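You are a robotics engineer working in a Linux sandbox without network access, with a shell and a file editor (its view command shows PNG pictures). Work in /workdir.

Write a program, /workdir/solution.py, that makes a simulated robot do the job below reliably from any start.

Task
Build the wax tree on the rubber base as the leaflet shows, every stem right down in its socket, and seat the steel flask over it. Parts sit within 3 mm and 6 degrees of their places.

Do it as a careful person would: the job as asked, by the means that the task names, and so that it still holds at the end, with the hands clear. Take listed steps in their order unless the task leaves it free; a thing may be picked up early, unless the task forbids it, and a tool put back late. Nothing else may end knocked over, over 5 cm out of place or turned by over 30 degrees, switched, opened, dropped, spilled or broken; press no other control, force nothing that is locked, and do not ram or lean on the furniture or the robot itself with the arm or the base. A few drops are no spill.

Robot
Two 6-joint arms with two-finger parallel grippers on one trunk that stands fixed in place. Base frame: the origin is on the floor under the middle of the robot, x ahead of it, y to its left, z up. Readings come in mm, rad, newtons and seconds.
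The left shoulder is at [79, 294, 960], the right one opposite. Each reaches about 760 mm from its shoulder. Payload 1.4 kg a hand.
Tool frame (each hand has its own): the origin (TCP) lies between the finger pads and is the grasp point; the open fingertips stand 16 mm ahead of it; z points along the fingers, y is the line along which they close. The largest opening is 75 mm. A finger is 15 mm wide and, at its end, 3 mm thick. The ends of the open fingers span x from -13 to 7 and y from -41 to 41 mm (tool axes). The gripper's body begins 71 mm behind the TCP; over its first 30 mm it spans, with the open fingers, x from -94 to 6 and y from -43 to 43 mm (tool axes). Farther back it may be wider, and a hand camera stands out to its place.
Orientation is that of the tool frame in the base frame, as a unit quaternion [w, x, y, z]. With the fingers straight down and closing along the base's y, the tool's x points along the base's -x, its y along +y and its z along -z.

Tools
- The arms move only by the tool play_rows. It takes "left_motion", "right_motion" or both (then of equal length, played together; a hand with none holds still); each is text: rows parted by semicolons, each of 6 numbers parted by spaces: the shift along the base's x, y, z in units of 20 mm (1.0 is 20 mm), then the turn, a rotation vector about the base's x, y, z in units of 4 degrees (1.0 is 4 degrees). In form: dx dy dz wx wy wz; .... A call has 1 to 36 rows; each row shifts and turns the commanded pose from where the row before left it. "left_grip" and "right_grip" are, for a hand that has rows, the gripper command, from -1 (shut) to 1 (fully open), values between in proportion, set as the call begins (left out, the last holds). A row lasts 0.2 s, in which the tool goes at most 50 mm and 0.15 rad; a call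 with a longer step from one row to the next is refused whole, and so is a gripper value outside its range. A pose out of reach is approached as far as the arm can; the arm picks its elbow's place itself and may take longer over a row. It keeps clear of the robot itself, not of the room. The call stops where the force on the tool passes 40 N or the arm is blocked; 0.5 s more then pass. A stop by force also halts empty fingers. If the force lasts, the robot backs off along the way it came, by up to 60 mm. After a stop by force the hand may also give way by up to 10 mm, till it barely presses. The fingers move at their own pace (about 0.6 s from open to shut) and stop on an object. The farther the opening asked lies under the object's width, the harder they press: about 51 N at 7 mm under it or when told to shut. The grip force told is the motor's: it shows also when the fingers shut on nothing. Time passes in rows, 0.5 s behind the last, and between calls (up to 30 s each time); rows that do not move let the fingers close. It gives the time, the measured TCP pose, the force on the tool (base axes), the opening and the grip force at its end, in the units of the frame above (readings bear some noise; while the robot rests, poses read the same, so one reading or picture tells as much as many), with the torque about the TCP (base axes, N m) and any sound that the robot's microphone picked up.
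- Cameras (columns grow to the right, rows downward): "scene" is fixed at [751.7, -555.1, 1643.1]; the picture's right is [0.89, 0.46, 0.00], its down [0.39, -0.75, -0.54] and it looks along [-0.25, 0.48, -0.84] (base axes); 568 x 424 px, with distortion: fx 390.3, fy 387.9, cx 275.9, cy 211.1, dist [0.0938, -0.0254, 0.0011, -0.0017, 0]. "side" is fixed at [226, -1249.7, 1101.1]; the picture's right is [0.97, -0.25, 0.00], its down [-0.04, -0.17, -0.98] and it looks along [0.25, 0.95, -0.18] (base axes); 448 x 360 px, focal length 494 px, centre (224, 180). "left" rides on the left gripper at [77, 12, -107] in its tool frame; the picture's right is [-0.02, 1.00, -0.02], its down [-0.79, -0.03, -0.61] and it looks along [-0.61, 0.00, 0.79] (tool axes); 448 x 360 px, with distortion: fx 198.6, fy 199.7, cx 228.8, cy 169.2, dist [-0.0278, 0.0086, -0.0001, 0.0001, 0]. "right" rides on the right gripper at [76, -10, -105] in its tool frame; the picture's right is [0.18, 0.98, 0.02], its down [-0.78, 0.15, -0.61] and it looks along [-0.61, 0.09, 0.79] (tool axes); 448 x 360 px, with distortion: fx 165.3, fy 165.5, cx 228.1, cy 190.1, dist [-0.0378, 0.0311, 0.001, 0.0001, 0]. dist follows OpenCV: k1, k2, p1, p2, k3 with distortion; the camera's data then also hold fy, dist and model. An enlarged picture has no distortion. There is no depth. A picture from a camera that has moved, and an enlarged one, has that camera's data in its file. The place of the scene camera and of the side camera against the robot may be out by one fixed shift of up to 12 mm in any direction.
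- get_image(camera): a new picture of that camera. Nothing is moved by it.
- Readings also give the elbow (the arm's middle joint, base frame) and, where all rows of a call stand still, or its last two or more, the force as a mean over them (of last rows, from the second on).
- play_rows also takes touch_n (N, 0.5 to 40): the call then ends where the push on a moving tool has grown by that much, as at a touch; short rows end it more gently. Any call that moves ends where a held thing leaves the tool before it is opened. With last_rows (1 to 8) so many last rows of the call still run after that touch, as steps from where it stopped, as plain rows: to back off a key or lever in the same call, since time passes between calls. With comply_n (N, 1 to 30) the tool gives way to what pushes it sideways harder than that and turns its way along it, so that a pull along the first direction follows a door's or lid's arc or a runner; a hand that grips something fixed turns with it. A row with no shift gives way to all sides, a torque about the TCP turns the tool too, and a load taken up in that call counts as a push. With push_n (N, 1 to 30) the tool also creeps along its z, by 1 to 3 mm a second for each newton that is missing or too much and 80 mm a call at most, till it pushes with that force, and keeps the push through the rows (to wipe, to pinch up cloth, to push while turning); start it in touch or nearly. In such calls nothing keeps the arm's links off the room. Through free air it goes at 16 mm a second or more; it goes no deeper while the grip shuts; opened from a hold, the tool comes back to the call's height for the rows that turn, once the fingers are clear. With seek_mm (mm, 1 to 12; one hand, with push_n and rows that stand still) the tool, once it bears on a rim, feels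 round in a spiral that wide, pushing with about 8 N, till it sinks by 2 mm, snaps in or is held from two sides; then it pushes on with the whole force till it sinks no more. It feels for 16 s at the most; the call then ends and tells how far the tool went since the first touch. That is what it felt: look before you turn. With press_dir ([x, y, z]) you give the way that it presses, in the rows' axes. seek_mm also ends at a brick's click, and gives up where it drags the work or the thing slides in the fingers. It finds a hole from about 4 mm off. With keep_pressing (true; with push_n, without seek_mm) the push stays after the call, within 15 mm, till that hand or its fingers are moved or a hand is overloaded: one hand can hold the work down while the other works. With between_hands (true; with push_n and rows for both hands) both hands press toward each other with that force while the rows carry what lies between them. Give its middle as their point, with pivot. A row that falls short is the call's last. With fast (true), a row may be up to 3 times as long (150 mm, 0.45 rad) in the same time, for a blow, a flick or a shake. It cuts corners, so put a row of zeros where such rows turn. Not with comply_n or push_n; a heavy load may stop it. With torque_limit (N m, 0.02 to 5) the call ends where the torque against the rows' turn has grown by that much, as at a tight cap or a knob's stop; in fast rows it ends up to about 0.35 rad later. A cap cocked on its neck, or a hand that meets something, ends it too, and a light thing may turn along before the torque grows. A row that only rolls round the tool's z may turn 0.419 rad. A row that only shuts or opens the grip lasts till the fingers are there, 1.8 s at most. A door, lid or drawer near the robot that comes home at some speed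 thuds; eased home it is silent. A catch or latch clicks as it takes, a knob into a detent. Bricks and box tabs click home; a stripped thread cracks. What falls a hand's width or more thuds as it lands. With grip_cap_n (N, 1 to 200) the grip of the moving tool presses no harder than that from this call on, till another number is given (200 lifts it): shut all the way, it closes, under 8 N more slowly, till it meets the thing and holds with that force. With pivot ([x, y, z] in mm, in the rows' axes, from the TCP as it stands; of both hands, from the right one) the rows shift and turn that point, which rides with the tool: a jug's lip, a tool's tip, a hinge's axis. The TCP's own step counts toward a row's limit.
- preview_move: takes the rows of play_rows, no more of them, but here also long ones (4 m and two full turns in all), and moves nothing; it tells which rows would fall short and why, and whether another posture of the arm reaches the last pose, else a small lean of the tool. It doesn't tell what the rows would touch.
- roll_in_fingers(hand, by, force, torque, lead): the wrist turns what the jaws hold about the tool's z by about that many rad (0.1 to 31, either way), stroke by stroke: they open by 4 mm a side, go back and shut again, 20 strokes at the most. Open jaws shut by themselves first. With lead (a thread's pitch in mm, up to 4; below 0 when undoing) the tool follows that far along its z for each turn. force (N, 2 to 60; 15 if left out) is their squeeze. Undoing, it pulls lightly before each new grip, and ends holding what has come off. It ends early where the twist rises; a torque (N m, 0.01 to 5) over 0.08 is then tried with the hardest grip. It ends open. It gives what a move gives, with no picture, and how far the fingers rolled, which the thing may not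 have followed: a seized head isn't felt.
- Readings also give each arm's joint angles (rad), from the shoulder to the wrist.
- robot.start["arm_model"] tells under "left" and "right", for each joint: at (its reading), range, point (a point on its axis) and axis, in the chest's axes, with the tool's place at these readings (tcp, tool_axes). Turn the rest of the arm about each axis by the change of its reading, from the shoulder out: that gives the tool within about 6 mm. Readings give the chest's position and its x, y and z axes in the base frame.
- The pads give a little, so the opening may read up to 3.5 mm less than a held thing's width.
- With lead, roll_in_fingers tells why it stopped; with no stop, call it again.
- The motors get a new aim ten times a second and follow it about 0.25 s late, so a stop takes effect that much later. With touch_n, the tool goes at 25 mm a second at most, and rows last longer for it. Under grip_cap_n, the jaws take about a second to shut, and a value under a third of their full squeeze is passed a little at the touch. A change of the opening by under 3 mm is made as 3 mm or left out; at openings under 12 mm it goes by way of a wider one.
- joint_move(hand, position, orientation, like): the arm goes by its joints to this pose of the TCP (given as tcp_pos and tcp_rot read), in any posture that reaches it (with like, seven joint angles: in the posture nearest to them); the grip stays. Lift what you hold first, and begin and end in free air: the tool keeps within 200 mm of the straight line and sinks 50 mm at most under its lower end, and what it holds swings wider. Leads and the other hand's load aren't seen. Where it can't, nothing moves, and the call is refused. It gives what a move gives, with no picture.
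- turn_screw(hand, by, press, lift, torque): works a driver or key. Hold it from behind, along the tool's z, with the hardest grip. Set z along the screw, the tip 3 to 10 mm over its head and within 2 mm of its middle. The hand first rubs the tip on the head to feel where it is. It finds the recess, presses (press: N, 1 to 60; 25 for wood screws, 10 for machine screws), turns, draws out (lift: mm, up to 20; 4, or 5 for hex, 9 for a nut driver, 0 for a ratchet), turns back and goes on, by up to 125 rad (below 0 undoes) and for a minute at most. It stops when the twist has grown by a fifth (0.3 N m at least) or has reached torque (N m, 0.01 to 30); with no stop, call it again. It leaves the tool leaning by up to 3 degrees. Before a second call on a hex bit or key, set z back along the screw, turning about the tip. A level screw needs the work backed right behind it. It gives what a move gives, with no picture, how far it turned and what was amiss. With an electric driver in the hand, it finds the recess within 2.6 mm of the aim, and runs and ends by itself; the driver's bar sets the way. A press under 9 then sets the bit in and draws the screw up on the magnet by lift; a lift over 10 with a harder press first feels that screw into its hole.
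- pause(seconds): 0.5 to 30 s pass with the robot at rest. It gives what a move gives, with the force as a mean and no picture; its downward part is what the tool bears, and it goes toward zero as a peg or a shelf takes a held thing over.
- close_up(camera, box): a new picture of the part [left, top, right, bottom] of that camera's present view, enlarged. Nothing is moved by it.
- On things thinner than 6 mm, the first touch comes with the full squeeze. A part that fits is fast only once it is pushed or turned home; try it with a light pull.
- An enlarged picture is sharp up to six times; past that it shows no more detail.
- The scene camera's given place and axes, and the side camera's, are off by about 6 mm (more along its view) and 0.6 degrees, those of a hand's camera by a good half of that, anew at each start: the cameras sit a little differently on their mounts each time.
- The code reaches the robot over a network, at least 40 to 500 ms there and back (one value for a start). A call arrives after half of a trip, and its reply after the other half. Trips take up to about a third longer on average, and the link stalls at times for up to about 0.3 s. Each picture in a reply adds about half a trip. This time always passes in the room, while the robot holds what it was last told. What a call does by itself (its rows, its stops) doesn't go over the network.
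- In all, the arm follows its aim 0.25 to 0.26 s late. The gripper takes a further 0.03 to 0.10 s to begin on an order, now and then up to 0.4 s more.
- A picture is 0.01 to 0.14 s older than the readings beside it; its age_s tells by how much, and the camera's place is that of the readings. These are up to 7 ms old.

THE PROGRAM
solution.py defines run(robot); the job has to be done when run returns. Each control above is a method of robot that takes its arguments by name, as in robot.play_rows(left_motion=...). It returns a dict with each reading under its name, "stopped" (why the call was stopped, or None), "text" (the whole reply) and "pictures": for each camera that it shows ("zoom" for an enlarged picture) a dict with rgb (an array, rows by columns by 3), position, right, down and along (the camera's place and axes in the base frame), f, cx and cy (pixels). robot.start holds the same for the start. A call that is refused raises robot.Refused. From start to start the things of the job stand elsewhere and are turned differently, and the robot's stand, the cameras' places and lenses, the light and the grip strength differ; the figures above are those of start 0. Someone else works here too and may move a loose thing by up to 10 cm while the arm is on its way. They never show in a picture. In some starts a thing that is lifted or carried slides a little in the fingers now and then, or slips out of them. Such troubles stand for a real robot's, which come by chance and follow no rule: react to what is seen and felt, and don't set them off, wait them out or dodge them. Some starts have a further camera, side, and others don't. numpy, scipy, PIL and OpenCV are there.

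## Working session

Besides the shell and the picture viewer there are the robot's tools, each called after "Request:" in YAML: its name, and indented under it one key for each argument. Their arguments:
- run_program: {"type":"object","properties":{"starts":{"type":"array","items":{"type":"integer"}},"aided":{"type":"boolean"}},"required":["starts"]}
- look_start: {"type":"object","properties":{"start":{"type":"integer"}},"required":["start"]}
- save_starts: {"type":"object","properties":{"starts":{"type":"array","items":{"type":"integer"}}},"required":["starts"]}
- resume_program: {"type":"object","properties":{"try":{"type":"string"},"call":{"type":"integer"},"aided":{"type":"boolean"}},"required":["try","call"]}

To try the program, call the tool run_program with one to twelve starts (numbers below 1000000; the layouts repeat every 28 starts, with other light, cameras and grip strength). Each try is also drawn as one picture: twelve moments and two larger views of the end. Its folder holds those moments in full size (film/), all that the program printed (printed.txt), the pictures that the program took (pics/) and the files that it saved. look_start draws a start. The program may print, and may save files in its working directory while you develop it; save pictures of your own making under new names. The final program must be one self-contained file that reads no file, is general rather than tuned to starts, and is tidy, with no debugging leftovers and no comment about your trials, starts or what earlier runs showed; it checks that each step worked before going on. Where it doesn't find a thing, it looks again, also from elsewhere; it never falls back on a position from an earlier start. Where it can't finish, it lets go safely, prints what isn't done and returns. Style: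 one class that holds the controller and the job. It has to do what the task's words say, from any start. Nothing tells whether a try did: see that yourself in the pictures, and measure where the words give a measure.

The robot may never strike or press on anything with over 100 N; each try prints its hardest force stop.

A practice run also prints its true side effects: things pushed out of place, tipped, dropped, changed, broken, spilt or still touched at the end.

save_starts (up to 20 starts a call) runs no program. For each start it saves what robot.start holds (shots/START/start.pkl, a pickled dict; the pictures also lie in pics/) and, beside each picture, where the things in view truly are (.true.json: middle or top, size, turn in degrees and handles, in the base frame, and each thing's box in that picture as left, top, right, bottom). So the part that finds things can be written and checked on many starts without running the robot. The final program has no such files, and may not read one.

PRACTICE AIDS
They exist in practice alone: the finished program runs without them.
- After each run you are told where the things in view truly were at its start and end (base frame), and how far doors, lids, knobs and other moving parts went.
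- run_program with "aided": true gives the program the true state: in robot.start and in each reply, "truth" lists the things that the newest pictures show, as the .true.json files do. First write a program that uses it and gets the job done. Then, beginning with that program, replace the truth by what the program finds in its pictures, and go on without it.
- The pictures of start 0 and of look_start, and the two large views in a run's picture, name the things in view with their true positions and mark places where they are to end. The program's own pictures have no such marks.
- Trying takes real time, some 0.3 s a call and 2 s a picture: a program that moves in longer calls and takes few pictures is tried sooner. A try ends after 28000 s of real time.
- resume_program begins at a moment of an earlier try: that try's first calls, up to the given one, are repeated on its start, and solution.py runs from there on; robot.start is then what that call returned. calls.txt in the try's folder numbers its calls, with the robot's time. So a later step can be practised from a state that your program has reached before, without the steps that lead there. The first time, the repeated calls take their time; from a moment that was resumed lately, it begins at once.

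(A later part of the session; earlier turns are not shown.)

```bash
cd /workdir && cat src/i_plan.py src/h_hand.py
```

```text
    # ------------------------------------------------------------ choosing grips and places

    def vary(self, costs):
        """Costs, upset the more the more steps have just failed, so that the next try differs."""
        return costs + min(self.failures, 4) * (2 * self.random.random() + self.random.random(np.shape(costs)))

    def grip_costs(self, arm, tools, widths, cost, lift, opening, obstacles, held=False, wary=False):
        """Adds what it costs to have the tool at each pose, to come or go with open fingers and to lift.

        A grip that is held already may do with smaller margins. A wary hand keeps out of
        room that has not been seen to be free, unless looking again and again has not helped.
        """
        stages = joints(arm, np.array([tools, tools @ shift(-STANDOFF * Z), shift(lift) @ tools]))
        spare, deepest = leeway(arm, stages).min(0), 5 + 15 * max(self.failures - 1, 0) if wary else np.inf
        cost = cost + np.where(spare > 0.02 - 0.06 * held, 0.25 / np.maximum(spare, 0.02), np.inf)
        for snag in self.snags[-6:] * wary:
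            cost = cost + 8 * np.exp(-np.sum(((tools @ shift(-STANDOFF * Z) @ arm.mount)[..., :3, 3] - snag) ** 2, axis=-1) / 50 ** 2)
        for q, weight in zip(stages, (10, 5, 3)):
            live = np.isfinite(cost)
            if live.any():
                spans = [np.broadcast_to(span, live.shape)[live] for span in (widths, widths + opening)]
                room, dip = self.clearance(bulk(arm, q[live], *spans), obstacles)
                cost[live] += np.where((room > 1 - 1.5 * held) & (dip < deepest), weight / np.clip(room, 1, 25), np.inf) + np.sqrt(dip)
        return cost

    def has_room(self, arm, thing, grip):
        q = joints(arm, self.world(thing) @ grip.T)
        return leeway(arm, q) > -0.05 and self.clearance(bulk(arm, q, grip.width, grip.width + grip.opening), self.obstacles(thing))[0][0] > -0.5

    def lift_for(self, thing):
        return (45 if thing.kind is FLASK else 30) * Z if thing.parent is self.bench else (thing.seat.clear + 20) * self.world(thing)[:3, 2]

    def taking_costs(self, arm, thing, T, lift=30 * Z):
        kind, grips = thing.kind, thing.kind.grips
        costs = np.where(grips.rough & (self.is_in_rack(thing) or thing.parent in self.things), np.inf, own_costs(kind))
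        return self.grip_costs(arm, T @ kind.twins[:, None] @ grips.T, grips.width, costs, lift, grips.opening, self.obstacles(thing), wary=True)

    def fitting_costs(self, arm, seat, tree=(), gone=(), held=False):
        """What each twin of each grip, or of the grip that is held, costs at a seat. The hand's camera has to see a ring's stem."""
        kind, T = seat.kind, self.world(seat.parent) @ seat.T
        grips = Record(T=inverse(arm.load.T)[None], width=arm.width, rough=arm.grip.rough) if held else kind.grips
        tools, ousted = T @ kind.twins[:, None] @ grips.T, [thing for thing in self.things if thing.seat is seat or thing.kind is kind is BASE]
        obstacles = self.obstacles(*ousted, *gone) + [apply(item.T, studs(item.shape, 5)) for item in tree]
        if seat.parent is self.bench:
            return self.grip_costs(arm, tools, grips.width, 0, 25 * Z, OPEN_TO_LEAVE, obstacles, held)
        cost = self.grip_costs(arm, tools, grips.width, np.where(grips.rough, np.inf, 0), (seat.clear + 22) * T[:3, 2], OPEN_TO_LEAVE, obstacles, held)
        live = np.isfinite(cost)
        if kind in TIERS and live.any():
            marks = apply(T, kind.tip + seat.depth * Z + np.array([(0, y, z) for y in (-4, 4) for z in (2, 9)]))
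            tree = tree or [item for item in self.scenery() if item.owner and item.owner.seat and item.owner not in ousted]
            cost[live] += 10 * (1 - visible_share(marks, (tools[live] @ arm.mount)[:, :3, 3], tree))
        return cost

    def ways_to_fit(self, thing, T, lift, fitting):
        """For each seat, given its fitting costs: the cheapest way to get a part there from T, as (cost, arm, grip)."""
        kind, ways = thing.kind, [[] for _ in fitting]
        for arm in self.arms:
            taking = self.vary(self.taking_costs(arm, thing, T, lift))
            best = taking.min(0)
            passed = [k for k in np.argsort(best + 5 * ~kind.grips.rough)[[0, 1, 2, 4, 7, 11, 16]] if kind in TIERS and best[k] < np.inf]
            for costs, found in zip(fitting, ways):
                onward = np.minimum(onward_costs(arm, kind, costs, passed), RELAY_COST)
                found.append(((taking + onward).min(), arm, cheapest(kind, kind.grips, taking + onward)))
        return [min(found, key=lambda way: way[0]) for found in ways]

    def seat_costs(self, seat):
        return {arm: self.fitting_costs(arm, seat).min(0) for arm in self.arms}

    def meeting(self, giver, costs):
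        """The cheapest way to pass on what a hand holds, given what each grip costs the other: (cost, the giver's posture, that grip)."""
        taker, kind = giver.other, giver.load.kind
        offers = np.tile(np.eye(4), (50000, 1, 1))
        offers[:, :3, :3] = Rotation.random(len(offers), self.random).as_matrix()
        offers[:, :3, 3] = self.random.uniform([280, -150, 80], [540, 150, 320], (len(offers), 3)) + self.bench.T[:3, 3]
        giving = joints(giver, np.array([offers, offers @ shift(-STANDOFF * Z)]))
        live = leeway(giver, giving).min(0) > 0.25
        offers, giving, obstacles, best = offers[live], giving[:, live], self.obstacles(), (np.inf, None, None)
        ease = 0.08 * np.abs(giving[0] - giver.goal).sum(1) + 2 * np.exp(-self.room_for()[cells(offers[:, :3, 3])] / 30)  # best over the bare bench
        for _ in range(40):
            cost, grip = PASSING_COST + costs.min(), cheapest(kind, kind.grips, costs)
            if cost + 2 >= best[0]:
                break
            costs.flat[costs.argmin()] = np.inf
            taking = joints(taker, np.array([offers @ giver.load.T @ grip.T @ shift(-back * Z) for back in (0, STANDOFF)]))
            spare = np.minimum(leeway(taker, taking), leeway(giver, giving)).min(0)
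            effort = cost + ease + 0.3 / np.maximum(spare, 0.01)
            for n in np.argsort(effort)[:min(25, np.sum((spare > 0.1) & (effort + 0.5 < best[0])))]:
                bodies = bulk(giver, giving[:, n], 0, giver.width), bulk(taker, taking[:, n], 0, 30)
                rooms, dips = np.hstack([self.clearance(body, obstacles) for body in bodies])
                least = min(rooms.min() - 15, arms_distance(*bodies).min())
                total = effort[n] + 15 / np.clip(least, 1e-3, 30) + dips.max() / 5
                if least > 3 and total < best[0]:
                    best = total, giving[0, n], grip
                    self.note = round(cost, 1), round(least), offers[n, :3, 3].round()  # DEV
        return best

    def way_to_pass(self, giver, fitting):
        """The cheapest meeting from which a ring gets to its seat: in the other hand or, if need be, by being passed back."""
        kind = giver.load.kind
        costs = self.vary(passing_costs(giver, kind, giver.load.T, giver.width, min(giver.grip.opening, OPEN_TO_LEAVE)))
        way = self.meeting(giver, costs + fitting[giver.other])
        if way[0] > RELAY_COST - 8:
            passed = self.random.permutation(np.flatnonzero(np.isfinite(costs).any(0)))[:40]
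            way = self.meeting(giver, costs + onward_costs(giver.other, kind, fitting, passed))
        return way

    def room_for(self, *things):
        """For each cell of the bench, how far it is from all but some parts and the bare top."""
        free = (self.bare > 1).astype(np.uint8)
        for points in self.obstacles(*things):
            free[cells(points)] = 0
        return CELL * cv2.distanceTransform(free, cv2.DIST_L2, 5)

    def way_to_swivel(self, thing):
        """The cheapest way to swivel a ring that stands in the rack: (cost, arm, prod, push)."""
        T, ways = self.world(thing), []
        for arm in self.arms:
            costs = self.vary(self.grip_costs(arm, T @ thing.kind.twins[:, None] @ PRODS.T, 0, 0, 0 * Z, 0, self.obstacles(thing), wary=True))
            prod = cheapest(thing.kind, PRODS, costs)
            ways.append((costs.min(), arm, prod, -13 * np.sign(prod.T[1, 3]) * T[:3, 1]))
        return min(ways, key=lambda way: way[0])

    def way_to_draw(self, thing):
        """The cheapest way to draw a lying ring nearer and into the open: (cost, arm, hook, pull)."""
        kind, T, room, obstacles, best = thing.kind, self.world(thing), self.room_for(thing), self.obstacles(thing), (np.inf,)
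        tools = T @ kind.twins[:, None] @ hooks(kind).T
        for arm, angle in itertools.product(self.arms, range(0, 360, 15)):
            pulls, costs = apply(turn(angle * DEG * Z), np.outer(range(0, 76, 15), X)), 0
            rooms = np.minimum(room[cells(T[:3, 3] + pulls)], 60)
            bother = 0.4 * np.maximum(np.linalg.norm((T[:3, 3] + pulls - arm.foot)[:, :2], axis=1) - EASY_REACH, 0) - 0.3 * rooms
            for k in range(1, len(pulls)):
                if rooms[k] < min(rooms[0] - 3, 20) or bother[k:].min() >= bother[0]:
                    break
                costs = np.maximum(costs, self.grip_costs(arm, tools, 0, hooks(kind).cost, pulls[k], 0, obstacles, wary=True))
                if k > 1 and bother[k] < bother[0]:
                    total = self.vary(2 * costs + bother[k])
                    best = min(best, (total.min(), arm, cheapest(kind, hooks(kind), total), pulls[k]), key=lambda way: way[0])
        return best

    def free_spots(self, thing, count, movable=()):
        """Places on the bare bench with room for a part, well apart, the handiest for both arms first."""
        room = self.room_for(thing, *movable) - min(thing.kind.shape.radius, 57)
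        cost = np.where(room > 8, np.linalg.norm(BENCH_GRID - HANDY_PLACE, axis=-1) - 2 * np.minimum(room, 45), np.inf)
        spots = []
        while len(spots) < count and cost.min() < np.inf:
            spots.append(BENCH_GRID.reshape(-1, 3)[cost.argmin()])
            cost[np.linalg.norm(BENCH_GRID - spots[-1], axis=-1) < 40] = np.inf
        return spots

    def bench_seat(self, kind, spot, yaw):
        return make_seat(kind, self.bench, shift(spot) @ turn(yaw * Z) @ kind.rests[0].T, 0)

    def relay(self, arm, seat):
        """Sets a part down where it can be taken anew with a grip that suits its seat."""
        thing, fitting, best = arm.load, [self.seat_costs(seat)], (np.inf,)
        for spot, yaw in itertools.product(self.free_spots(thing, 5), range(0, 360 if thing.kind in TIERS else 90, 30)):
            place = self.bench_seat(thing.kind, spot, yaw * DEG)
            costs = self.fitting_costs(arm, place, held=True)
            if costs.min() < np.inf:
                cost = costs.min() + self.ways_to_fit(thing, self.bench.T @ place.T, 30 * Z, fitting)[0][0]
                best = min(best, (cost, place, thing.kind.twins[costs.argmin()]), key=lambda way: way[0])
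        if best[0] < np.inf:
            self.set_down(arm, *best[1:])
        else:
            self.put_aside(arm)

    def small_parts(self, site=None):
        """The hubs and rings that lie loose on the bench, or only those that lie on a site for the base."""
        return [thing for thing in self.known() if thing.parent is self.bench and thing.kind in (HUB, *TIERS) and not thing.rest.holder
                and (not site or np.linalg.norm((self.surface(thing) - self.world(site)[:3, 3])[:, :2], axis=1).min() < 64)]

    def site_cost(self, site):
        """How hard it would be to clear a site, to build the tree there and to watch that with either hand."""
        base, blockers = Record(parent=self.bench, T=site.T), self.small_parts(site)
        sprue = sprue_seat(base)
        hub = hub_seat(sprue, 0)
        tree = [prop(seat.kind.shape, self.world(seat)) for seat in (site, sprue, hub)]
        costs = [min(40, *[(self.fitting_costs(arm, seat, tree[:parts], [self.base, *blockers]) + own_costs(seat.kind)).min() for arm in self.arms])
                 for seat, parts in [(flask_seat(base), 1), (hub, 2)] + [(seat, 3) for seat in ring_seats(hub, TIERS[0])]]
        distance = max(np.linalg.norm((site.T[:3, 3] - arm.foot)[:2]) for arm in self.arms)
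        return sum(costs) + sum(4 if thing.kind is HUB else 10 for thing in blockers) + max(distance - 500, 0) / 12
    # ------------------------------------------------------------ taking and letting go

    def travel(self, arm, q):
        path = self.route(arm, q, self.body(arm.other))
        if path is None:
            raise RuntimeError(f"no clear way for the {arm.name} arm")
        arm.free_trim = arm.trim
        self.follow(arm, path)

    def arrive(self, arm, poses, focus, watched, across):
        """Takes a hand to the first of the poses that it will work in, and posts the other hand to watch.

        watched lists parts and where they will be.
        """
        postures = joints(arm, np.array(poses))
        path = self.route(arm, postures[0])
        if path is None:
            raise RuntimeError(f"no clear way for the {arm.name} arm")
        scenery = self.scenery_round(focus) + self.arm_scenery(arm, postures[-1], 2.5) + [prop(thing.kind.shape, T) for thing, T in watched if thing is arm.load]
        groups = [nearest_few(apply(T, thing.kind.studs), focus) for thing, T in watched]
        distance = max([190] + [3.2 * thing.kind.shape.radius for thing, _ in watched])
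        self.take_post(arm.other, focus, across, distance, bulk(arm, np.vstack([path[::3], postures]), 0, arm.width), groups, scenery)
        self.travel(arm, postures[0])

    def observe(self, arm, thing, marks=(), strict=False):
        """Looks at a part with both hands' cameras, and at the parts that mark its seat.

        One of those has to show, and so has the part, unless it goes out of sight on its way
        into the seat. If strict, it has to show to the working hand unless something hides it.
        """
        before, sightings, proof = self.belief(), [], 0
        for camera in (arm.camera, arm.other.camera):
            thing.proof = 0
            sightings.append(self.look(camera, [*marks, thing]))
            proof += thing.proof
        seen = np.any(sightings, axis=0)
        if strict and not sightings[0][-1] and self.shown(arm.camera, thing) > 0.7:
            seen[-1] = False
        entering = marks and arm.load and self.misfit(thing, thing.bound_for).height < thing.bound_for.depth
        hidden = entering and not seen[-1] and all(self.shown(watcher.camera, thing) < 0.5 for watcher in self.arms)
        lacking = [thing] * (proof < 0 or not (seen[-1] or hidden)) + list(marks[-1:]) * (not seen[:-1].any())
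        if lacking:
            self.return_to(before)
            self.doubted += lacking
            raise RuntimeError(f"the {lacking[0].kind.name} is not where it was")

    def make_up(self, arm, share):
        """Aims from now on so as to make up for a share of what the joints have missed."""
        arm.trim = np.clip(arm.trim + share * (arm.goal - arm.q), -arm.errors[0] - 0.13, -arm.errors[0] + 0.13)

    def come_again(self, arm, T, run_up):
        """Backs off and comes to T anew, so that the joints stop as they did the last time."""
        q = joints(arm, T)
        self.follow(arm, [*straight_path(arm, tool_at(arm, arm.goal), tool_at(arm, q + run_up), 4), *np.linspace(q + run_up, q, 8)])
        self.note_arrival(arm, q + run_up)  # DEV

    def back_out(self, arm):
        """Leaves a tight place by the way that was noted for it."""
        way, arm.way_out = arm.way_out, None
        if way is not None:
            self.slide(arm, shift(way) @ tool_at(arm, arm.goal), 3 + np.linalg.norm(way) / 40)

    def dock(self, arm, thing, grip):
        """Brings open fingers round a part. Gives how far they are off the grip, between the pads."""
        def off_by(height, strict=False):
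            self.unsettle(thing, 0.5)
            self.observe(arm, thing, strict=strict)
            miss = difference(shift(height * Z) @ self.world(thing) @ grip.T @ shift(10 * Z), arm.T @ shift(10 * Z))
            log(f"  dock [{self.robot.n}]", height, miss[:3].round(1), (miss[3:] / DEG).round(), "F", arm.force.round())  # DEV
            return miss

        tolerance = np.r_[np.array([1.3, 1.8, 1.3]) * max(thing.kind.catch, 1 if grip.width else 1.6), np.full(3, 0.1 if grip.rough else 0.06)]
        self.snags.append(self.world(arm.camera)[:3, 3])
        if np.any(np.abs(off_by(0, self.failures < 4) + STANDOFF * np.eye(6)[2]) > [20, 20, 20, 0.35, 0.35, 0.35]) or not self.has_room(arm, thing, grip):
            raise RuntimeError(f"the {thing.kind.name} lies otherwise than it seemed")
        hover, back = grip.hover, Z if grip.hover else -arm.T[:3, 2]
        run_up, unloaded = run_up_for(arm, self.world(thing) @ grip.T, 12 * back), arm.force
        arm.way_out = STANDOFF * back
        self.make_up(arm, 1)
        trim, up = arm.trim, np.r_[arm.T[2, :3], 0, 0, 0]
        for attempt in range(10):
            self.come_again(arm, shift(hover * Z) @ self.world(thing) @ grip.T, run_up)
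            miss, push = off_by(hover), (arm.force - unloaded) @ back
            if np.all(np.abs(miss - up * np.clip(up @ miss, -hover / 4, hover / 4)) < tolerance * (1 + 0.12 * attempt + (push > 6))):
                if hover:
                    self.slide(arm, shift(-(hover + grip.press + up @ miss) * Z) @ tool_at(arm, arm.goal), 2)
                    miss = off_by(0)
                if not hover or np.all(np.abs(miss - up * np.clip(up @ miss, -grip.press, 0)) < tolerance * [2, 1.6, 2 + grip.press, 2, 2, 2]):
                    self.snags.pop()
                    return miss
                if up @ miss > 7:
                    break
            elif push > 8 or np.linalg.norm(arm.motion[:3, :6] @ (arm.trim - trim)) > 18:
                break
            else:
                self.make_up(arm, 0.7)
        raise RuntimeError(f"the {arm.name} hand does not get round the {thing.kind.name}")

    def grasp(self, arm, thing, grip):
        """Shuts a hand that stands off a part on it."""
        miss, arm.grip = self.dock(arm, thing, grip), grip
        self.follow(arm, 4 * [arm.goal], **{f"{arm.name}_grip": -1.0, "grip_cap_n": thing.kind.squeeze})
        log("  closed", arm.width, self.reply[f"{arm.name}_gripper_force"])  # DEV
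        if not 0.35 * grip.width < arm.width < grip.width + (1.5 if thing.kind is SPRUE else 7):
            self.doubted.append(thing)
            self.release(arm)
            raise RuntimeError(f"the {arm.name} hand did not get hold of the {thing.kind.name}")
        self.assume(thing, arm, inverse(nudge(grip.T @ shift(10 * Z), miss * [1, 0, 1, 0, 1, 0]) @ shift(-10 * Z)), spread(0.3, grip.rough * np.array([4, 10, 4])))
        arm.load, thing.seat, thing.seated, thing.handled = thing, None, False, True
        self.unsettle(thing, 3)

    def approach(self, arm, thing, grip, lift):
        """Brings a hand to where it stands off a part, and the other hand to watch."""
        T = self.world(thing) @ grip.T
        log("PICK" if grip.width else "DRAW", thing.kind.name, self.middle(thing).round(), arm.name, round(grip.width, 1), inverse(grip.T)[:3, 2:].T.ravel().round(1), "pitch", round(np.arcsin(min(-T[2, 2], 1)) / DEG), *[lift.round()] * (not grip.width))  # DEV
        self.set_opening(arm, grip.width + grip.opening)
        sight = T[:3, :3] @ unit(arm.mount[:3, 3])
        self.arrive(arm, [T @ shift(-STANDOFF * Z), shift(lift) @ T, T], apply(T, 10 * Z), [(thing, self.world(thing))], skew(sight))
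        if thing.parent is self.bench and thing.kind not in (BASE, FLASK):
            self.check_turn(thing)

    def draw(self, thing, arm, hook, pull):
        """Moves a ring with the fingertips, and looks where it has got to."""
        self.approach(arm, thing, hook, pull)
        thing.handled |= not thing.rest.holder
        self.dock(arm, thing, hook)
        self.slide(arm, shift(pull) @ tool_at(arm, arm.goal), 3)
        log("  drawn", (arm.T[:3, 3] - tool_at(arm, arm.goal)[:3, 3]).round(1), arm.force.round())  # DEV
        self.back_out(arm)
        self.lose(thing)
        self.search(thing.kind)

    def is_stuck(self, arm):
        """Whether the rack has come up with a ring: then the hand feels its weight, and the stem does not show."""
        if self.robot.pause(seconds=1)[f"{arm.name}_ft_force"][2] > -1.8:
            return False
        stem = apply(self.world(arm.load), arm.load.kind.tip + np.outer((1, 4, 7), Z))
        self.take_post(arm.other, stem[0], [X, Y], 170, None, 2 * [stem], self.scenery_round(stem[0]) + self.arm_scenery(arm, arm.q, 2.5))
        arm.load.proof = 0
        self.look(arm.other.camera, [arm.load])
        log("STUCK?", arm.load.proof)  # DEV
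        return arm.load.proof < 1

    def pick(self, arm, thing, grip):
        lift, in_rack = self.lift_for(thing), self.is_in_rack(thing)
        self.approach(arm, thing, grip, lift)
        self.grasp(arm, thing, grip)
        start, arm.way_out = tool_at(arm, arm.goal), lift
        self.back_out(arm)
        if in_rack and self.is_stuck(arm):
            self.slide(arm, start, 2)
            self.lose(thing)
            self.release(arm)
            raise RuntimeError(f"the {thing.kind.name} stuck in the rack")
        if self.is_laden(arm):
            self.make_up(arm, 0.8)
            self.follow(arm, 3 * [arm.goal])
        self.observe(arm, thing)
        self.make_up(arm, 0.8)
        log("  in hand", (difference(grip.T, inverse(thing.T)) * [1, 1, 1, 57, 57, 57]).round(1))  # DEV

    def hand_over(self, giver, offer, grip):
        taker, thing = giver.other, giver.load
        log("PASS", *self.note, grip.width, inverse(grip.T)[:3, 2:].T.ravel().round(1))  # DEV
        self.set_opening(taker, grip.width + grip.opening)
        self.arrive(giver, [tool_at(giver, offer)], apply(tool_at(giver, offer), 10 * Z), [], Z)
        self.observe(giver, thing)
        self.travel(taker, joints(taker, self.world(thing) @ grip.T @ shift(-STANDOFF * Z)))
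        self.grasp(taker, thing, grip)
        taker.way_out = None
        self.release(giver)
        self.observe(taker, thing)
        log("  in hand", (difference(grip.T, inverse(thing.T)) * [1, 1, 1, 57, 57, 57]).round(1))  # DEV

    def release(self, arm):
        """Opens a hand and draws it back."""
        self.relax(arm)
        self.follow(arm, [arm.goal])
        arm.load, arm.way_out = None, -STANDOFF * arm.T[:3, 2]
        self.set_opening(arm, arm.width + min(arm.grip.opening, OPEN_TO_LEAVE))
        self.back_out(arm)

    def set_down(self, arm, seat, twin):
        """Lays what a hand holds on the bench."""
        thing, T = arm.load, self.bench.T @ seat.T @ twin
        log("SET", thing.kind.name, T[:3, 3], arm.name)  # DEV
        self.arrive(arm, [shift(height * Z) @ T @ inverse(thing.T) for height in (25, 0)], T[:3, 3], [(thing, T)], Z)
        self.observe(arm, thing)
        for camera in (arm.camera, arm.other.camera):
            self.get_bearings(camera, 2)
        self.make_up(arm, 1)
        arm.way_out = 30 * Z
        self.slide(arm, shift(-3 * Z) @ T @ inverse(thing.T), 2.5)
        self.assume(thing, self.bench, seat.T, thing.kind.rests[0].doubt / 9)
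        thing.rest, thing.seat, thing.seated = thing.kind.rests[0], seat, thing is self.base
        self.release(arm)
        self.observe(arm, thing)

    def put_aside(self, arm):
        """Lets what a hand holds go just over a free place of the bench, however it may come to lie."""
        thing, body = arm.load, self.body(arm)
        low = min(self.surface(thing)[:, 2].min(), hand_studs(body)[..., 2].min() - 3) - self.bench.T[2, 3]
        middle = self.middle(thing) * [1, 1, 0]
        poses = np.array([shift(spot + (2 - low) * Z) @ turn(yaw * Z) @ shift(-middle) @ arm.T
                          for spot in self.free_spots(thing, 8) for yaw in np.arange(0, 360, 15) * DEG])
        costs = self.grip_costs(arm, poses, arm.width, 0, 25 * Z, OPEN_TO_LEAVE, self.obstacles())
        log("ASIDE", thing.kind.name, costs.min())  # DEV
        if costs.min() == np.inf:
            self.go_home(arm)
            raise RuntimeError(f"no place to put the {thing.kind.name}")
        T = poses[self.vary(costs).argmin()]
        self.arrive(arm, [shift(25 * Z) @ T, T], T[:3, 3], [], Z)
        self.slide(arm, T, 3)
        self.lose(thing)
        self.release(arm)

    # ------------------------------------------------------------ fitting

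    def misfit(self, thing, seat):
        """How far a part's tip is beside and above its place in a seat, and by how much the part leans and is twisted."""
        tip = shift(thing.kind.tip)
        miss = min((difference(self.world(seat.parent) @ seat.T @ twin @ tip, self.world(thing) @ tip) for twin in thing.kind.twins),
                   key=lambda miss: abs(miss[5]))
        return Record(aside=np.hypot(*miss[:2]), height=miss[2], lean=np.hypot(*miss[3:5]), twist=abs(miss[5]),
                      all=miss,  # DEV
                      )

    def sits_well(self, thing, grace=0):
        """Whether a part is right down in its seat and not twisted by more than a few degrees."""
        miss = self.misfit(thing, thing.seat)
        return miss.aside < 2.8 and miss.height < 2.5 and (thing.kind is FLASK or miss.twist < (3 + max(self.failures, grace)) * DEG)

    def check_fit(self, arm, thing, seat, touched):
        hubs = [hub for hub in self.things if hub.kind is HUB and hub.seated]
        self.unsettle(thing, touched)
        self.unsettle(seat.parent, touched)
        self.observe(arm, thing, (hubs or [self.base]) * (thing.kind is HUB) + [seat.parent])
        self.note_fit(arm, thing, seat)  # DEV
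        return self.misfit(thing, seat)

    def insert(self, arm, seat, twin):
        """Brings what a hand holds over a seat and down into it. Lets go only once it is seen to be in."""
        thing, kind = arm.load, arm.load.kind
        log("INSERT", kind.name, arm.name, (self.world(seat.parent) @ seat.T)[:3, 2])  # DEV

        def tool(height):
            return self.world(seat.parent) @ seat.T @ twin @ shift(height * Z) @ inverse(thing.T)

        mouth = tool(seat.depth) @ thing.T
        focus, axis = apply(mouth, kind.tip), mouth[:3, 2]
        across = unit(np.cross(axis, (tool(seat.depth) @ arm.mount)[:3, 3] - focus))
        watched = [(thing, tool(height) @ thing.T) for height in {seat.depth, seat.clear}] + [(seat.parent, self.world(seat.parent))]
        self.arrive(arm, [tool(seat.clear + 22), tool(0), tool(seat.depth)], focus, watched, across)
        self.check_fit(arm, thing, seat, 0.5)
        self.make_up(arm, 1)
        if not self.line_up(arm, seat, tool):
            self.base.checked = False
            raise RuntimeError(f"the {kind.name} does not go in")
        self.attach(thing, seat.parent)
        thing.seat, thing.checked = seat, False
        self.release(arm)
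        self.check_fit(arm, thing, seat, 2)
        thing.seated = self.sits_well(thing)
        if not thing.seated:
            raise RuntimeError(f"the {kind.name} sits badly")

    def line_up(self, arm, seat, tool):
        """Comes to a seat's mouth again and again till the part is right over it, then pushes it home. Tells whether it went in."""
        thing, axis = arm.load, self.world(seat)[:3, 2]
        height, run_up, held_off = seat.clear + 2, run_up_for(arm, tool(seat.depth), 12 * axis), 0
        for attempt in range(18):
            arm.way_out = (seat.clear + 22 - height) * axis
            self.come_again(arm, tool(height), run_up)
            miss = self.check_fit(arm, thing, seat, 0.2)
            held_off = (held_off + 1) * (miss.height > height + 4)
            if held_off > 2:
                break
            if height > seat.depth + 2 and miss.aside < 4:
                height = max(height - 28, seat.depth + 2)
            elif miss.aside < thing.kind.catch * (0.8 + 0.03 * attempt) and miss.lean < 3 * DEG and not held_off:
                if self.push_home(arm, seat, tool):
                    return True
                continue
            self.make_up(arm, 0.6)
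        return False

    def push_home(self, arm, seat, tool):
        """Pushes a part that hovers over its seat down, circling where it catches. Draws it out again if that fails or the seat gives way."""
        thing, place = arm.load, self.world(seat)
        axis, miss, stuck, stalls = place[:3, 2], self.misfit(thing, seat), False, 0
        aim = seat.depth - 5.5
        T = shift((aim - miss.height) * axis) @ tool_at(arm, arm.goal)
        while stalls < 3 and max(miss.aside, gap(place, self.world(seat))[0] - 1) < 1.5 + thing.kind.catch:
            arm.way_out = (seat.clear + 22 - aim) * axis
            self.slide(arm, T, 1.8 if aim > seat.depth - 12 else 3)
            if stuck:
                self.wiggle(arm, self.world(thing), 1.5 + 0.7 * stalls, (1 if thing.kind in TIERS else 4 + 1.5 * stalls) * DEG)
            before, miss = miss, self.check_fit(arm, thing, seat, 1 + stuck)
            if aim < 0 and miss.height < 1.5 + 0.4 * stalls:
                return True
            stuck = miss.height > max(aim + 2.5, 1.5)
            stalls += stuck and miss.height > before.height - 1.5
            aim = max(miss.height - (3.5 + stalls if stuck else 5 if miss.height > seat.depth - 4.5 else 20), -2 - stalls)
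            T = tool(aim)
        self.slide(arm, shift((seat.depth + 5 - aim) * axis) @ T, 3)
        return False
```

```bash
cd /workdir && cat src/j_job.py src/g_move.py
```

```text
    # ------------------------------------------------------------ finding the parts

    def go_home(self, arm):
        if np.any(arm.goal != arm.home) and not self.is_laden(arm):
            if self.route(arm, arm.home, self.body(arm.other)) is None:
                self.arrive(arm, [tool_at(arm, arm.home)], self.bench.T[:3, 3] + HANDY_PLACE, [], Z)
            self.travel(arm, arm.home)

    def tour(self, thorough):
        """Searches the bench with the hands' cameras from several places; unless thorough, only till all parts are found."""
        for (aside, slant), (arm, side) in itertools.product(((300, 0.3), (50, 0.8)), zip(self.arms, (1, -1))):
            if not arm.load and (thorough or len(self.known()) < len(self.things)):
                ahead = np.mean([HANDY_PLACE] + [self.middle(thing) for thing in self.known()], axis=0)[0]
                with contextlib.suppress(RuntimeError):
                    self.take_post(arm, self.bench.T[:3, 3] + [ahead, side * aside, 0], unit(np.array([-0.25, side * slant, 1])), 330)
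                    self.scan(arm.camera)
                    self.go_home(arm)

    def survey(self):
        """Gets to know the arms, the parts and the free room on the bench."""
        self.scan(self.fixed_cameras[0])
        for arm in self.arms:
            if not arm.friction.any():
                self.look_at_fingers(arm.camera, arm)
                self.scan(arm.camera)
                self.set_opening(arm, 20)
                self.look_at_fingers(arm.camera, arm)
                self.measure_friction(arm)
        self.scan(self.fixed_cameras[0])
        self.tour(True)
        self.surveyed = True
        log("missing", [thing.kind.name for thing in self.things if not thing.found], "unsure", [thing.kind.name for thing in self.known() if not thing.sure])  # DEV

    def search(self, kind):
        """Looks for a missing part from where the hands are, then with all cameras and from other places."""
        log("SEARCH", kind.name)  # DEV
        for arm in self.arms:
            if self.missing(kind):
                self.scan(arm.camera)
        for arm in self.arms * bool(self.missing(kind)):
            with contextlib.suppress(RuntimeError):
                self.go_home(arm)
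        for camera in self.fixed_cameras + [arm.camera for arm in self.arms]:
            if self.missing(kind):
                self.scan(camera)
        if self.missing(kind):
            self.tour(False)
        for thing in self.missing(kind):
            thing.handled, self.mistakes = True, []

    def arms_for(self, thing):
        """The arms in the order in which they suit a close look at a part."""
        return sorted(itertools.filterfalse(self.is_laden, self.arms), key=lambda arm: (bool(arm.load), np.linalg.norm(arm.foot - self.middle(thing))))

    def inspect(self, thing):
        """Takes a close look at a part and at the room round it."""
        arm = self.arms_for(thing)[0]
        self.go_home(arm.other)
        self.take_post(arm, self.middle(thing), unit(Z + self.random.normal(0, 0.4, 3)), 230 + 130 * (self.failures % 2))
        thing.checked = True
        log("INSPECT", thing.kind.name)  # DEV
        if not self.look(arm.camera, [thing])[0]:
            self.lose(thing)
        self.scan(arm.camera)

    def find_base(self):
        """Finds where the base is and how it is turned."""
        if not self.base.found:
            self.search(BASE)
        for arm in self.arms_for(self.base) * self.base.found:
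            tree = self.carried_by(self.base)
            self.go_home(arm.other)
            self.take_post(arm, self.middle(self.base), unit(Z - 0.6 * X * bool(tree)), 230 if tree else 190)
            if tree:
                self.check_turn(self.base)
            if self.look(arm.camera, [self.base] + tree)[0] if tree else self.read_hole(arm.camera):
                self.base.checked = True
                return
        self.lose(self.base)
        raise RuntimeError("the base is not to be seen")

    def check_tree(self, things):
        """Looks at parts of the tree from several sides, and notes whether they still sit well.

        One that does not show where nothing hides it is missing.
        """
        sightings, misses = np.zeros((2, len(things)))
        self.unsettle(self.base, 2)
        for arm in [arm for arm in self.arms * 4 if not arm.load][:4]:
            due = list(itertools.compress(things, sightings < 2))
            if due:
                focus = np.mean([self.middle(thing) for thing in due], axis=0)
                self.take_post(arm, focus, unit(Z + self.random.normal(0, 0.5, 3)), 170, None,
                               [nearest_few(self.surface(thing), self.middle(thing) + 30 * Z) for thing in due], self.scenery_round(focus))
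                seen = self.look(arm.camera, [*{thing.parent: 0 for thing in things}, *things])[-len(things):]
                sightings += seen
                misses += ~seen & [self.shown(arm.camera, thing) > 0.6 for thing in things]
        for thing, seen, missed in zip(things, sightings, misses):
            thing.checked = True
            log("  tree", thing.kind.name, seen, missed, (self.misfit(thing, thing.seat).all * [1, 1, 1, 57, 57, 57]).round(1))  # DEV
            if seen:
                thing.seated = self.sits_well(thing, 2 * thing.seated) or bool(self.carried_by(thing))
            elif (missed > 1 or not thing.seated) and not self.carried_by(thing):
                self.lose(thing)

    # ------------------------------------------------------------ the job

    def occupant(self, seat):
        return next((thing for thing in self.things if thing.seat is seat and thing.seated), None)

    def steps(self):
        """The leaflet's steps, each as the seats that it fills."""
        yield [sprue_seat(self.base)]
        sprue = self.occupant(sprue_seat(self.base))
        for tier, kind in enumerate(TIERS):
            yield [hub_seat(sprue, tier)]
            yield ring_seats(self.occupant(hub_seat(sprue, tier)), kind)
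        yield [flask_seat(self.base)]

    def open_seats(self):
        """What is left of the first step that is not done."""
        return next(filter(None, ([seat for seat in seats if not self.occupant(seat)] for seats in self.steps())), [])

    def choose_site(self):
        """A place for the base where the hands get at all sides of the tree, or None if they do where it is."""
        spots = np.unique(self.free_spots(self.base, 4) + self.free_spots(self.base, 4, self.small_parts()), axis=0)
        sites = [self.bench_seat(BASE, spot, yaw * DEG) for spot in spots for yaw in range(0, 90, 15)]
        costs = [self.site_cost(make_seat(BASE, self.bench, self.base.T, 0)) - 5] + [self.site_cost(site) for site in sites]
        log("site", self.base.T[:2, 3].round(), round(costs[0] + 5), round(min(costs[1:], default=0)), sites and sites[np.argmin(costs[1:])].T[:2, 3])  # DEV
        return ([None] + sites)[np.argmin(costs)]

    def move_base(self, site):
        """Picks up the base, or first a part that lies where the base is to go."""
        for thing in self.small_parts(site):
            spots = [spot for spot in self.free_spots(thing, 30) if np.linalg.norm(spot - site.T[:3, 3]) > 115][:4]
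            if spots:
                return self.fetch([self.bench_seat(thing.kind, spot, yaw) for spot in spots for yaw in thing.kind.rests[0].yaws[::3]], [thing])
        self.fetch([site])

    def fetch(self, seats, things=None):
        """Picks up a part for one of some seats, the hardest seat first."""
        kind = seats[0].kind
        things = things or [thing for thing in self.known() if thing.kind is kind and not thing.seated]
        things = [thing for thing in things if thing.seat in seats] or things
        if not things:
            self.search(kind)
            raise RuntimeError(f"a {kind.name} was missing")
        fitting = [self.seat_costs(seat) for seat in seats]
        ways = [self.ways_to_fit(thing, self.world(thing), self.lift_for(thing), fitting) for thing in things]
        costs = np.minimum([[way[0] for way in row] for row in ways], 1000)
        log("costs", costs.min(1).round(), costs.min(0).round())  # DEV
        i, j = min(zip(*linear_sum_assignment(costs)), key=lambda pair: costs[pair] - 2 * min(50, *map(np.min, fitting[pair[1]].values())))
        thing, (cost, arm, grip) = things[i], ways[i][j]
        if cost < np.inf:
            thing.bound_for = seats[j]
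            self.pick(arm, thing, grip)
        elif not thing.checked:
            self.inspect(thing)
        elif self.is_in_rack(thing) and (way := self.way_to_swivel(thing))[0] < np.inf:
            self.draw(thing, *way[1:])
        elif kind in TIERS and abs(self.world(thing)[2, 1]) > 0.9 and (way := self.way_to_draw(thing))[0] < np.inf:
            self.draw(thing, *way[1:])
        else:
            self.inspect(thing)
            raise RuntimeError(f"no hand can take the {kind.name}")

    def deliver(self, arm):
        """Takes what a hand holds a step nearer to its seat: into it, into the other hand or to a better place."""
        kind, seat = arm.load.kind, arm.load.bound_for
        fitting, direct = self.seat_costs(seat), self.vary(self.fitting_costs(arm, seat, held=True))
        passing = self.way_to_pass(arm, fitting) if kind in TIERS and direct.min() > PASSING_COST + min(fitting[arm.other].min(), 20) + 4 else (np.inf,)
        log("  direct", direct.min().round(1), "passing", round(passing[0], 1))  # DEV
        if min(direct.min(), passing[0]) > RELAY_COST + 10:
            self.relay(arm, seat)
        elif passing[0] < direct.min():
            self.hand_over(arm, *passing[1:])
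        elif seat.parent is self.bench:
            self.set_down(arm, seat, kind.twins[direct.argmin()])
        else:
            self.insert(arm, seat, kind.twins[direct.argmin()])

    def recover(self):
        """After a step has failed: gets the hands clear, and finds out what has become of the parts in question."""
        known = self.known()
        for arm in self.arms:
            if arm.way_out is not None:
                arm.trim = arm.free_trim
                self.back_out(arm)
        for arm in self.arms:
            if arm.load and not self.find_in_hand(arm):
                if arm.width < 0.35 * arm.grip.width:
                    self.lose(arm.load)
                else:
                    self.put_aside(arm)
        while self.doubted:
            thing = self.doubted[-1]
            if thing.found and thing.parent is self.bench:
                self.lose(thing)
                for neighbour in filter(self.is_in_rack, self.known() * self.is_in_rack(thing)):
                    self.unsettle(neighbour, 5)
            elif thing.found and thing.parent in self.things:
                self.find_base()
                self.check_tree([thing])
            self.doubted.pop()
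        for kind in {thing.kind for thing in known if not thing.found}:
            self.search(kind)

    def next_step(self):
        carrier, seats = next((arm for arm in self.arms if arm.load), None), self.open_seats()
        unchecked = [thing for thing in self.things if thing.kind in TIERS and thing.seated and not thing.checked]
        if not self.surveyed:
            self.survey()
        elif not self.base.checked:
            self.find_base()
        elif carrier and (carrier.load.bound_for.parent is self.bench or carrier.load.bound_for in seats):
            self.deliver(carrier)
        elif carrier:
            self.put_aside(carrier)
        elif unchecked and seats[0].kind not in TIERS:
            self.find_base()
            self.check_tree(unchecked)
        elif self.base.seated or self.carried_by(self.base) or not (site := self.choose_site()):
            self.fetch(seats)
        else:
            self.move_base(site)

    def build(self):
        """Works through the leaflet till it is done, or till step after step has brought nothing."""
        most = idle = 0
        while self.open_seats() and idle < 30:
            self.checkpoint()  # DEV
            try:
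                if self.troubled:
                    self.recover()
                self.troubled = False
                self.next_step()
            except (RuntimeError, self.robot.Refused) as trouble:
                log(f"TROUBLE [{self.robot.n}]", trouble)  # DEV
                self.troubled, self.failures = str(trouble), self.failures + 1
            done = sum(thing.seated for thing in self.things)
            idle, self.failures = (0, 0) if done > most else (idle + 1, self.failures)
            most = max(most, done)

    def finish(self):
        """Puts down what is still held, takes the hands clear and tells how far the job got."""
        for arm in self.arms * 3:
            with contextlib.suppress(RuntimeError, self.robot.Refused):
                self.back_out(arm)
                if arm.load:
                    self.put_aside(arm)
                self.go_home(arm)
        left = [thing.kind.name for thing in self.things[1:] if not thing.seated]
        print(f"Not done ({self.troubled or 'no headway'}). Not in place: {', '.join(left)}." if left else "The tree is built and the flask is seated.")


def run(robot):
    builder = WaxTreeBuilder(robot)
    try:
        builder.build()
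    finally:
        builder.finish()
    # ------------------------------------------------------------ keeping clear

    def body(self, arm):
        return bulk(arm, arm.q, 0, arm.width)

    def is_laden(self, arm):
        """Whether an arm carries something that makes it sag and has to stay upright."""
        return bool(arm.load) and arm.load.kind in (BASE, FLASK)

    def obstacles(self, *but):
        """Points on all that stands on the bench, part by part."""
        return [self.surface(thing) for thing in self.known(*but, *[arm.load for arm in self.arms])]

    def headroom(self, points):
        """Height of points over the bench and the holders."""
        tops = self.clutter[cells(points)]
        return points[..., 2] - self.bench.T[2, 3] - np.where(tops < LEVELS[2], tops, RACK_HEIGHT)

    def dip(self, points, radii=0):
        """How deep each set of points reaches into room where something might stand. Few things are tall, so it counts less high up."""
        height = points[..., 2] - self.bench.T[2, 3]
        return ((self.clutter[cells(points)] + radii - height) * np.minimum(np.exp(1 - height / 90), 1)).max(-1, initial=0)

    def clearance(self, body, obstacles, rival=None):
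        """For each posture of an arm: its distance from what is known, and how deep it dips into what is not."""
        hand = hand_studs(body)
        room = np.minimum((self.headroom(hand) + GRAZE).min(1), (self.headroom(body.balls) - body.radii).min(1) - 3)
        room = np.minimum(room, trunk_distance(body))
        if rival:
            room = np.minimum(room, arms_distance(body, rival))
            obstacles = obstacles + list(hand_studs(rival))
        for points in obstacles:
            middle = points.mean(0)
            near = hand_distance(body, [middle])[:, 0] < np.linalg.norm(points - middle, axis=1).max() + np.where(room > 0, 30, -np.inf)
            room[near] = np.minimum(room[near], hand_distance(body, points, near).min(1))
        if obstacles:
            room = np.minimum(room, arm_distance(body, np.vstack(obstacles)) - 5)
        return room, np.maximum(self.dip(hand[:, GRAZE == 0]), self.dip(body.balls, body.radii))

    def route(self, arm, q, rival=None):
        """A clear path to a posture, or None."""
        obstacles, best = self.obstacles(), (np.inf, None)
        nearest = KDTree(np.vstack(obstacles + (list(hand_studs(rival)) if rival else []) + [np.zeros(3)]))
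        for height, drawn_in in itertools.product((0, 70, 120, 180, 250, 330), (0, 90, 250)):
            if drawn_in and best[0] < 25:
                continue
            ends = [arm.goal, q]
            path = eased_path(arm, [ends[0], *[raised(arm, end, self.bench.T[2, 3] + height, drawn_in) for end in ends], ends[1]], TRAVEL_PACE)
            body = bulk(arm, path, arm.width, arm.width)
            room, dip = self.clearance(body, obstacles, rival)
            low = apply(body.T @ arm.load.T, arm.load.kind.studs) if arm.load else apply(body.T, [16 * Z])
            if arm.load:
                room = np.minimum(room, np.minimum(nearest.query(low, distance_upper_bound=60)[0] - (18 if self.is_laden(arm) else 4), self.headroom(low)).min(1))
            dip = np.maximum(dip, self.dip(low))
            cost = 0.1 * len(path) + np.sum(np.maximum(1 - room / 28, 0) ** 2) * 8 + dip.sum() / 15
            if room[-1] < -1.5 and not height + drawn_in: log("  END", room[-1].round(1), self.clearance(body, [])[0][-1].round(1), self.clearance(body, obstacles)[0][-1].round(1), rival and arms_distance(body, rival)[-1].round(1))  # DEV
            if room.min() > min(8, room[0] - 1.5, max(room[-1], -14 * self.is_laden(arm)) - 1.5) and cost < best[0]:
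                best = cost, path
        return best[1]

    # ------------------------------------------------------------ moving

    def play(self, arm, aims, **options):
        """Sends postures as rows. The robot rounds each row, so the sum of what was sent is kept."""
        rows = []
        for T in tool_at(arm, np.array(aims)):
            distance, angle = gap(arm.sent, T)
            for left in range(int(max(distance / 48, angle / 0.145)) + 1, 0, -1):
                step, spin = np.round((T[:3, 3] - arm.sent[:3, 3]) / left, 1), np.round(rotvec(T @ inverse(arm.sent)) / left, 3)
                arm.sent = pose((turn(spin) @ arm.sent)[:3, :3], arm.sent[:3, 3] + step)
                rows.append(" ".join(f"{value:.6f}" for value in np.r_[step / 20, spin / (4 * DEG)]))
        for first in range(0, len(rows), 36):
            reply = self.robot.play_rows(**{f"{arm.name}_motion": ";".join(rows[first:first + 36])}, **options)
            self.take_readings(reply)
            self.reply = reply  # DEV
            reason = reply["stopped"] or next((value for key, value in reply.items() if "out of reach" in key), None)
            if reason:
                self.start_afresh(arm, reply)
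                raise RuntimeError(f"the {arm.name} arm was stopped: {reason}")

    def start_afresh(self, arm, reply):
        """After a stop it is unknown how far the command had got, so it is set to where the arm is."""
        arm.sent = tool_pose(reply, arm.name)
        with contextlib.suppress(self.robot.Refused):
            self.take_readings(self.robot.joint_move(hand=arm.name, position=reply[f"{arm.name}_tcp_pos"], orientation=reply[f"{arm.name}_tcp_rot"],
                                                     like=reply[f"{arm.name}_joint angles"]))
        self.relax(arm)

    def relax(self, arm):
        """Makes the place where an arm has come to rest its goal, so that it presses on nothing."""
        arm.goal, arm.trim, arm.lead = arm.q, arm.read - arm.q, np.zeros(6)

    def follow(self, arm, postures, **options):
        """Moves through postures, one a row, leading each joint by as much as its friction holds it back."""
        if overreach(arm, np.array(postures)) > max(0.07, overreach(arm, arm.goal) + 0.03):
            raise RuntimeError(f"the {arm.name} arm does not reach that far")
        aims = []
        for q in postures:
            arm.lead, arm.goal = np.clip(arm.lead + 4 * (q - arm.goal), -arm.friction, arm.friction), q
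            aims.append(np.clip(q + arm.lead + arm.trim, arm.ends[0] + 0.015, arm.ends[1] - 0.015))
        self.play(arm, aims + aims[-1:], **options)

    def slide(self, arm, T, pace=4.0):
        self.follow(arm, straight_path(arm, tool_at(arm, arm.goal), T, pace))

    def wiggle(self, arm, about, radius, twist):
        """Spirals the tool out and in again round the z of a frame, twisting to and fro about it."""
        T, share = tool_at(arm, arm.goal), np.linspace(0, 1, 30)
        waves = np.sin(np.pi * share) ** 0.5 * np.array([np.cos(8 * np.pi * share), np.sin(8 * np.pi * share), np.sin(6 * np.pi * share)])
        self.follow(arm, [joints(arm, nudge(about, np.r_[radius * x, radius * y, 0, 0, 0, twist * z]) @ inverse(about) @ T) for x, y, z in waves.T])

    def set_opening(self, arm, width):
        self.follow(arm, [arm.goal], **{f"{arm.name}_grip": float(np.clip(width / 37.5 - 1, -1, 1))})

    def measure_friction(self, arm):
        """Comes to one posture from both sides: half the difference is what each joint's friction holds back."""
        centre, stops = arm.goal, []
        for side in (1, -1, 1, -1):
            self.follow(arm, [centre + side * share * np.array([0.05, -0.05, 0.06, -0.06, -0.06, 0.06]) for share in (0.5, 1, 1, *np.linspace(1, 0, 8))])
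            stops.append(side * arm.read)
        arm.friction = np.abs(np.mean(stops, axis=0))

    def take_post(self, arm, focus, across, distance=190, rival=None, groups=(), scenery=()):
        """Moves a hand, clear of the other arm, to where its camera has a good view of a point.

        Each group of points should show among the scenery, best when seen along across: a direction, or the axes of a plane.
        """
        q, eye = np.vstack([arm.goal, arm.lookouts.q]), np.concatenate([[self.world(arm.camera)], arm.lookouts.eye])
        seen = apply(inverse(eye), focus + 30 * np.vstack([np.eye(3), -np.eye(3)]))
        own = [prop(shape, pose()) for shape in (fingers(arm.width), fingers(0), PALM_SHAPE)] + [prop(thing.kind.shape, thing.T) for thing in self.carried_by(arm)]
        own = np.vstack([apply(inverse(arm.mount) @ item.T, item.shape.points)[item.shape.faces] for item in own])
        sees = in_view(arm.camera.lens, seen, 0.03).all(1)
        sees[sees] = (first_hits(own, seen[sees].reshape(-1, 3)).reshape(-1, 6) == 0).all(1)
        sight = eye[:, :3, 3] - focus
        cost = np.abs(np.linalg.norm(sight, axis=1) - distance) / 130 + 12 * ~sees + 0.5 * np.abs(q - arm.goal) @ [1, 1, 0.6, 0.3, 0.3, 0.2]
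        cost += 4 * (1 - np.linalg.norm(unit(sight) @ np.atleast_2d(across).T, axis=1))
        cost = self.vary(cost)
        cost[0] -= 1
        shortlist = np.r_[np.argsort(cost)[:250], np.argsort(cost)[250::40]]
        room, dip = self.clearance(bulk(arm, q[shortlist], 0, 75), self.obstacles(), rival or self.body(arm.other))
        shortlist, cost = shortlist[room > 25], (cost[shortlist] + dip / 1.5 + 30 / np.maximum(room, 1))[room > 25]
        for points in groups:
            framed = in_view(arm.camera.lens, apply(inverse(eye[shortlist]), points), 0.05).mean(1)
            cost += 5 * (2 - framed - visible_share(points, eye[shortlist, :3, 3], scenery))
        for index in shortlist[np.argsort(cost)[:6]]:
            if index == 0:
                return
            path = self.route(arm, q[index], self.body(arm.other))
            if path is not None:
                arm.trim = -arm.errors[0]
                return self.follow(arm, path)
        raise RuntimeError(f"the {arm.name} arm finds no way to make room")
```

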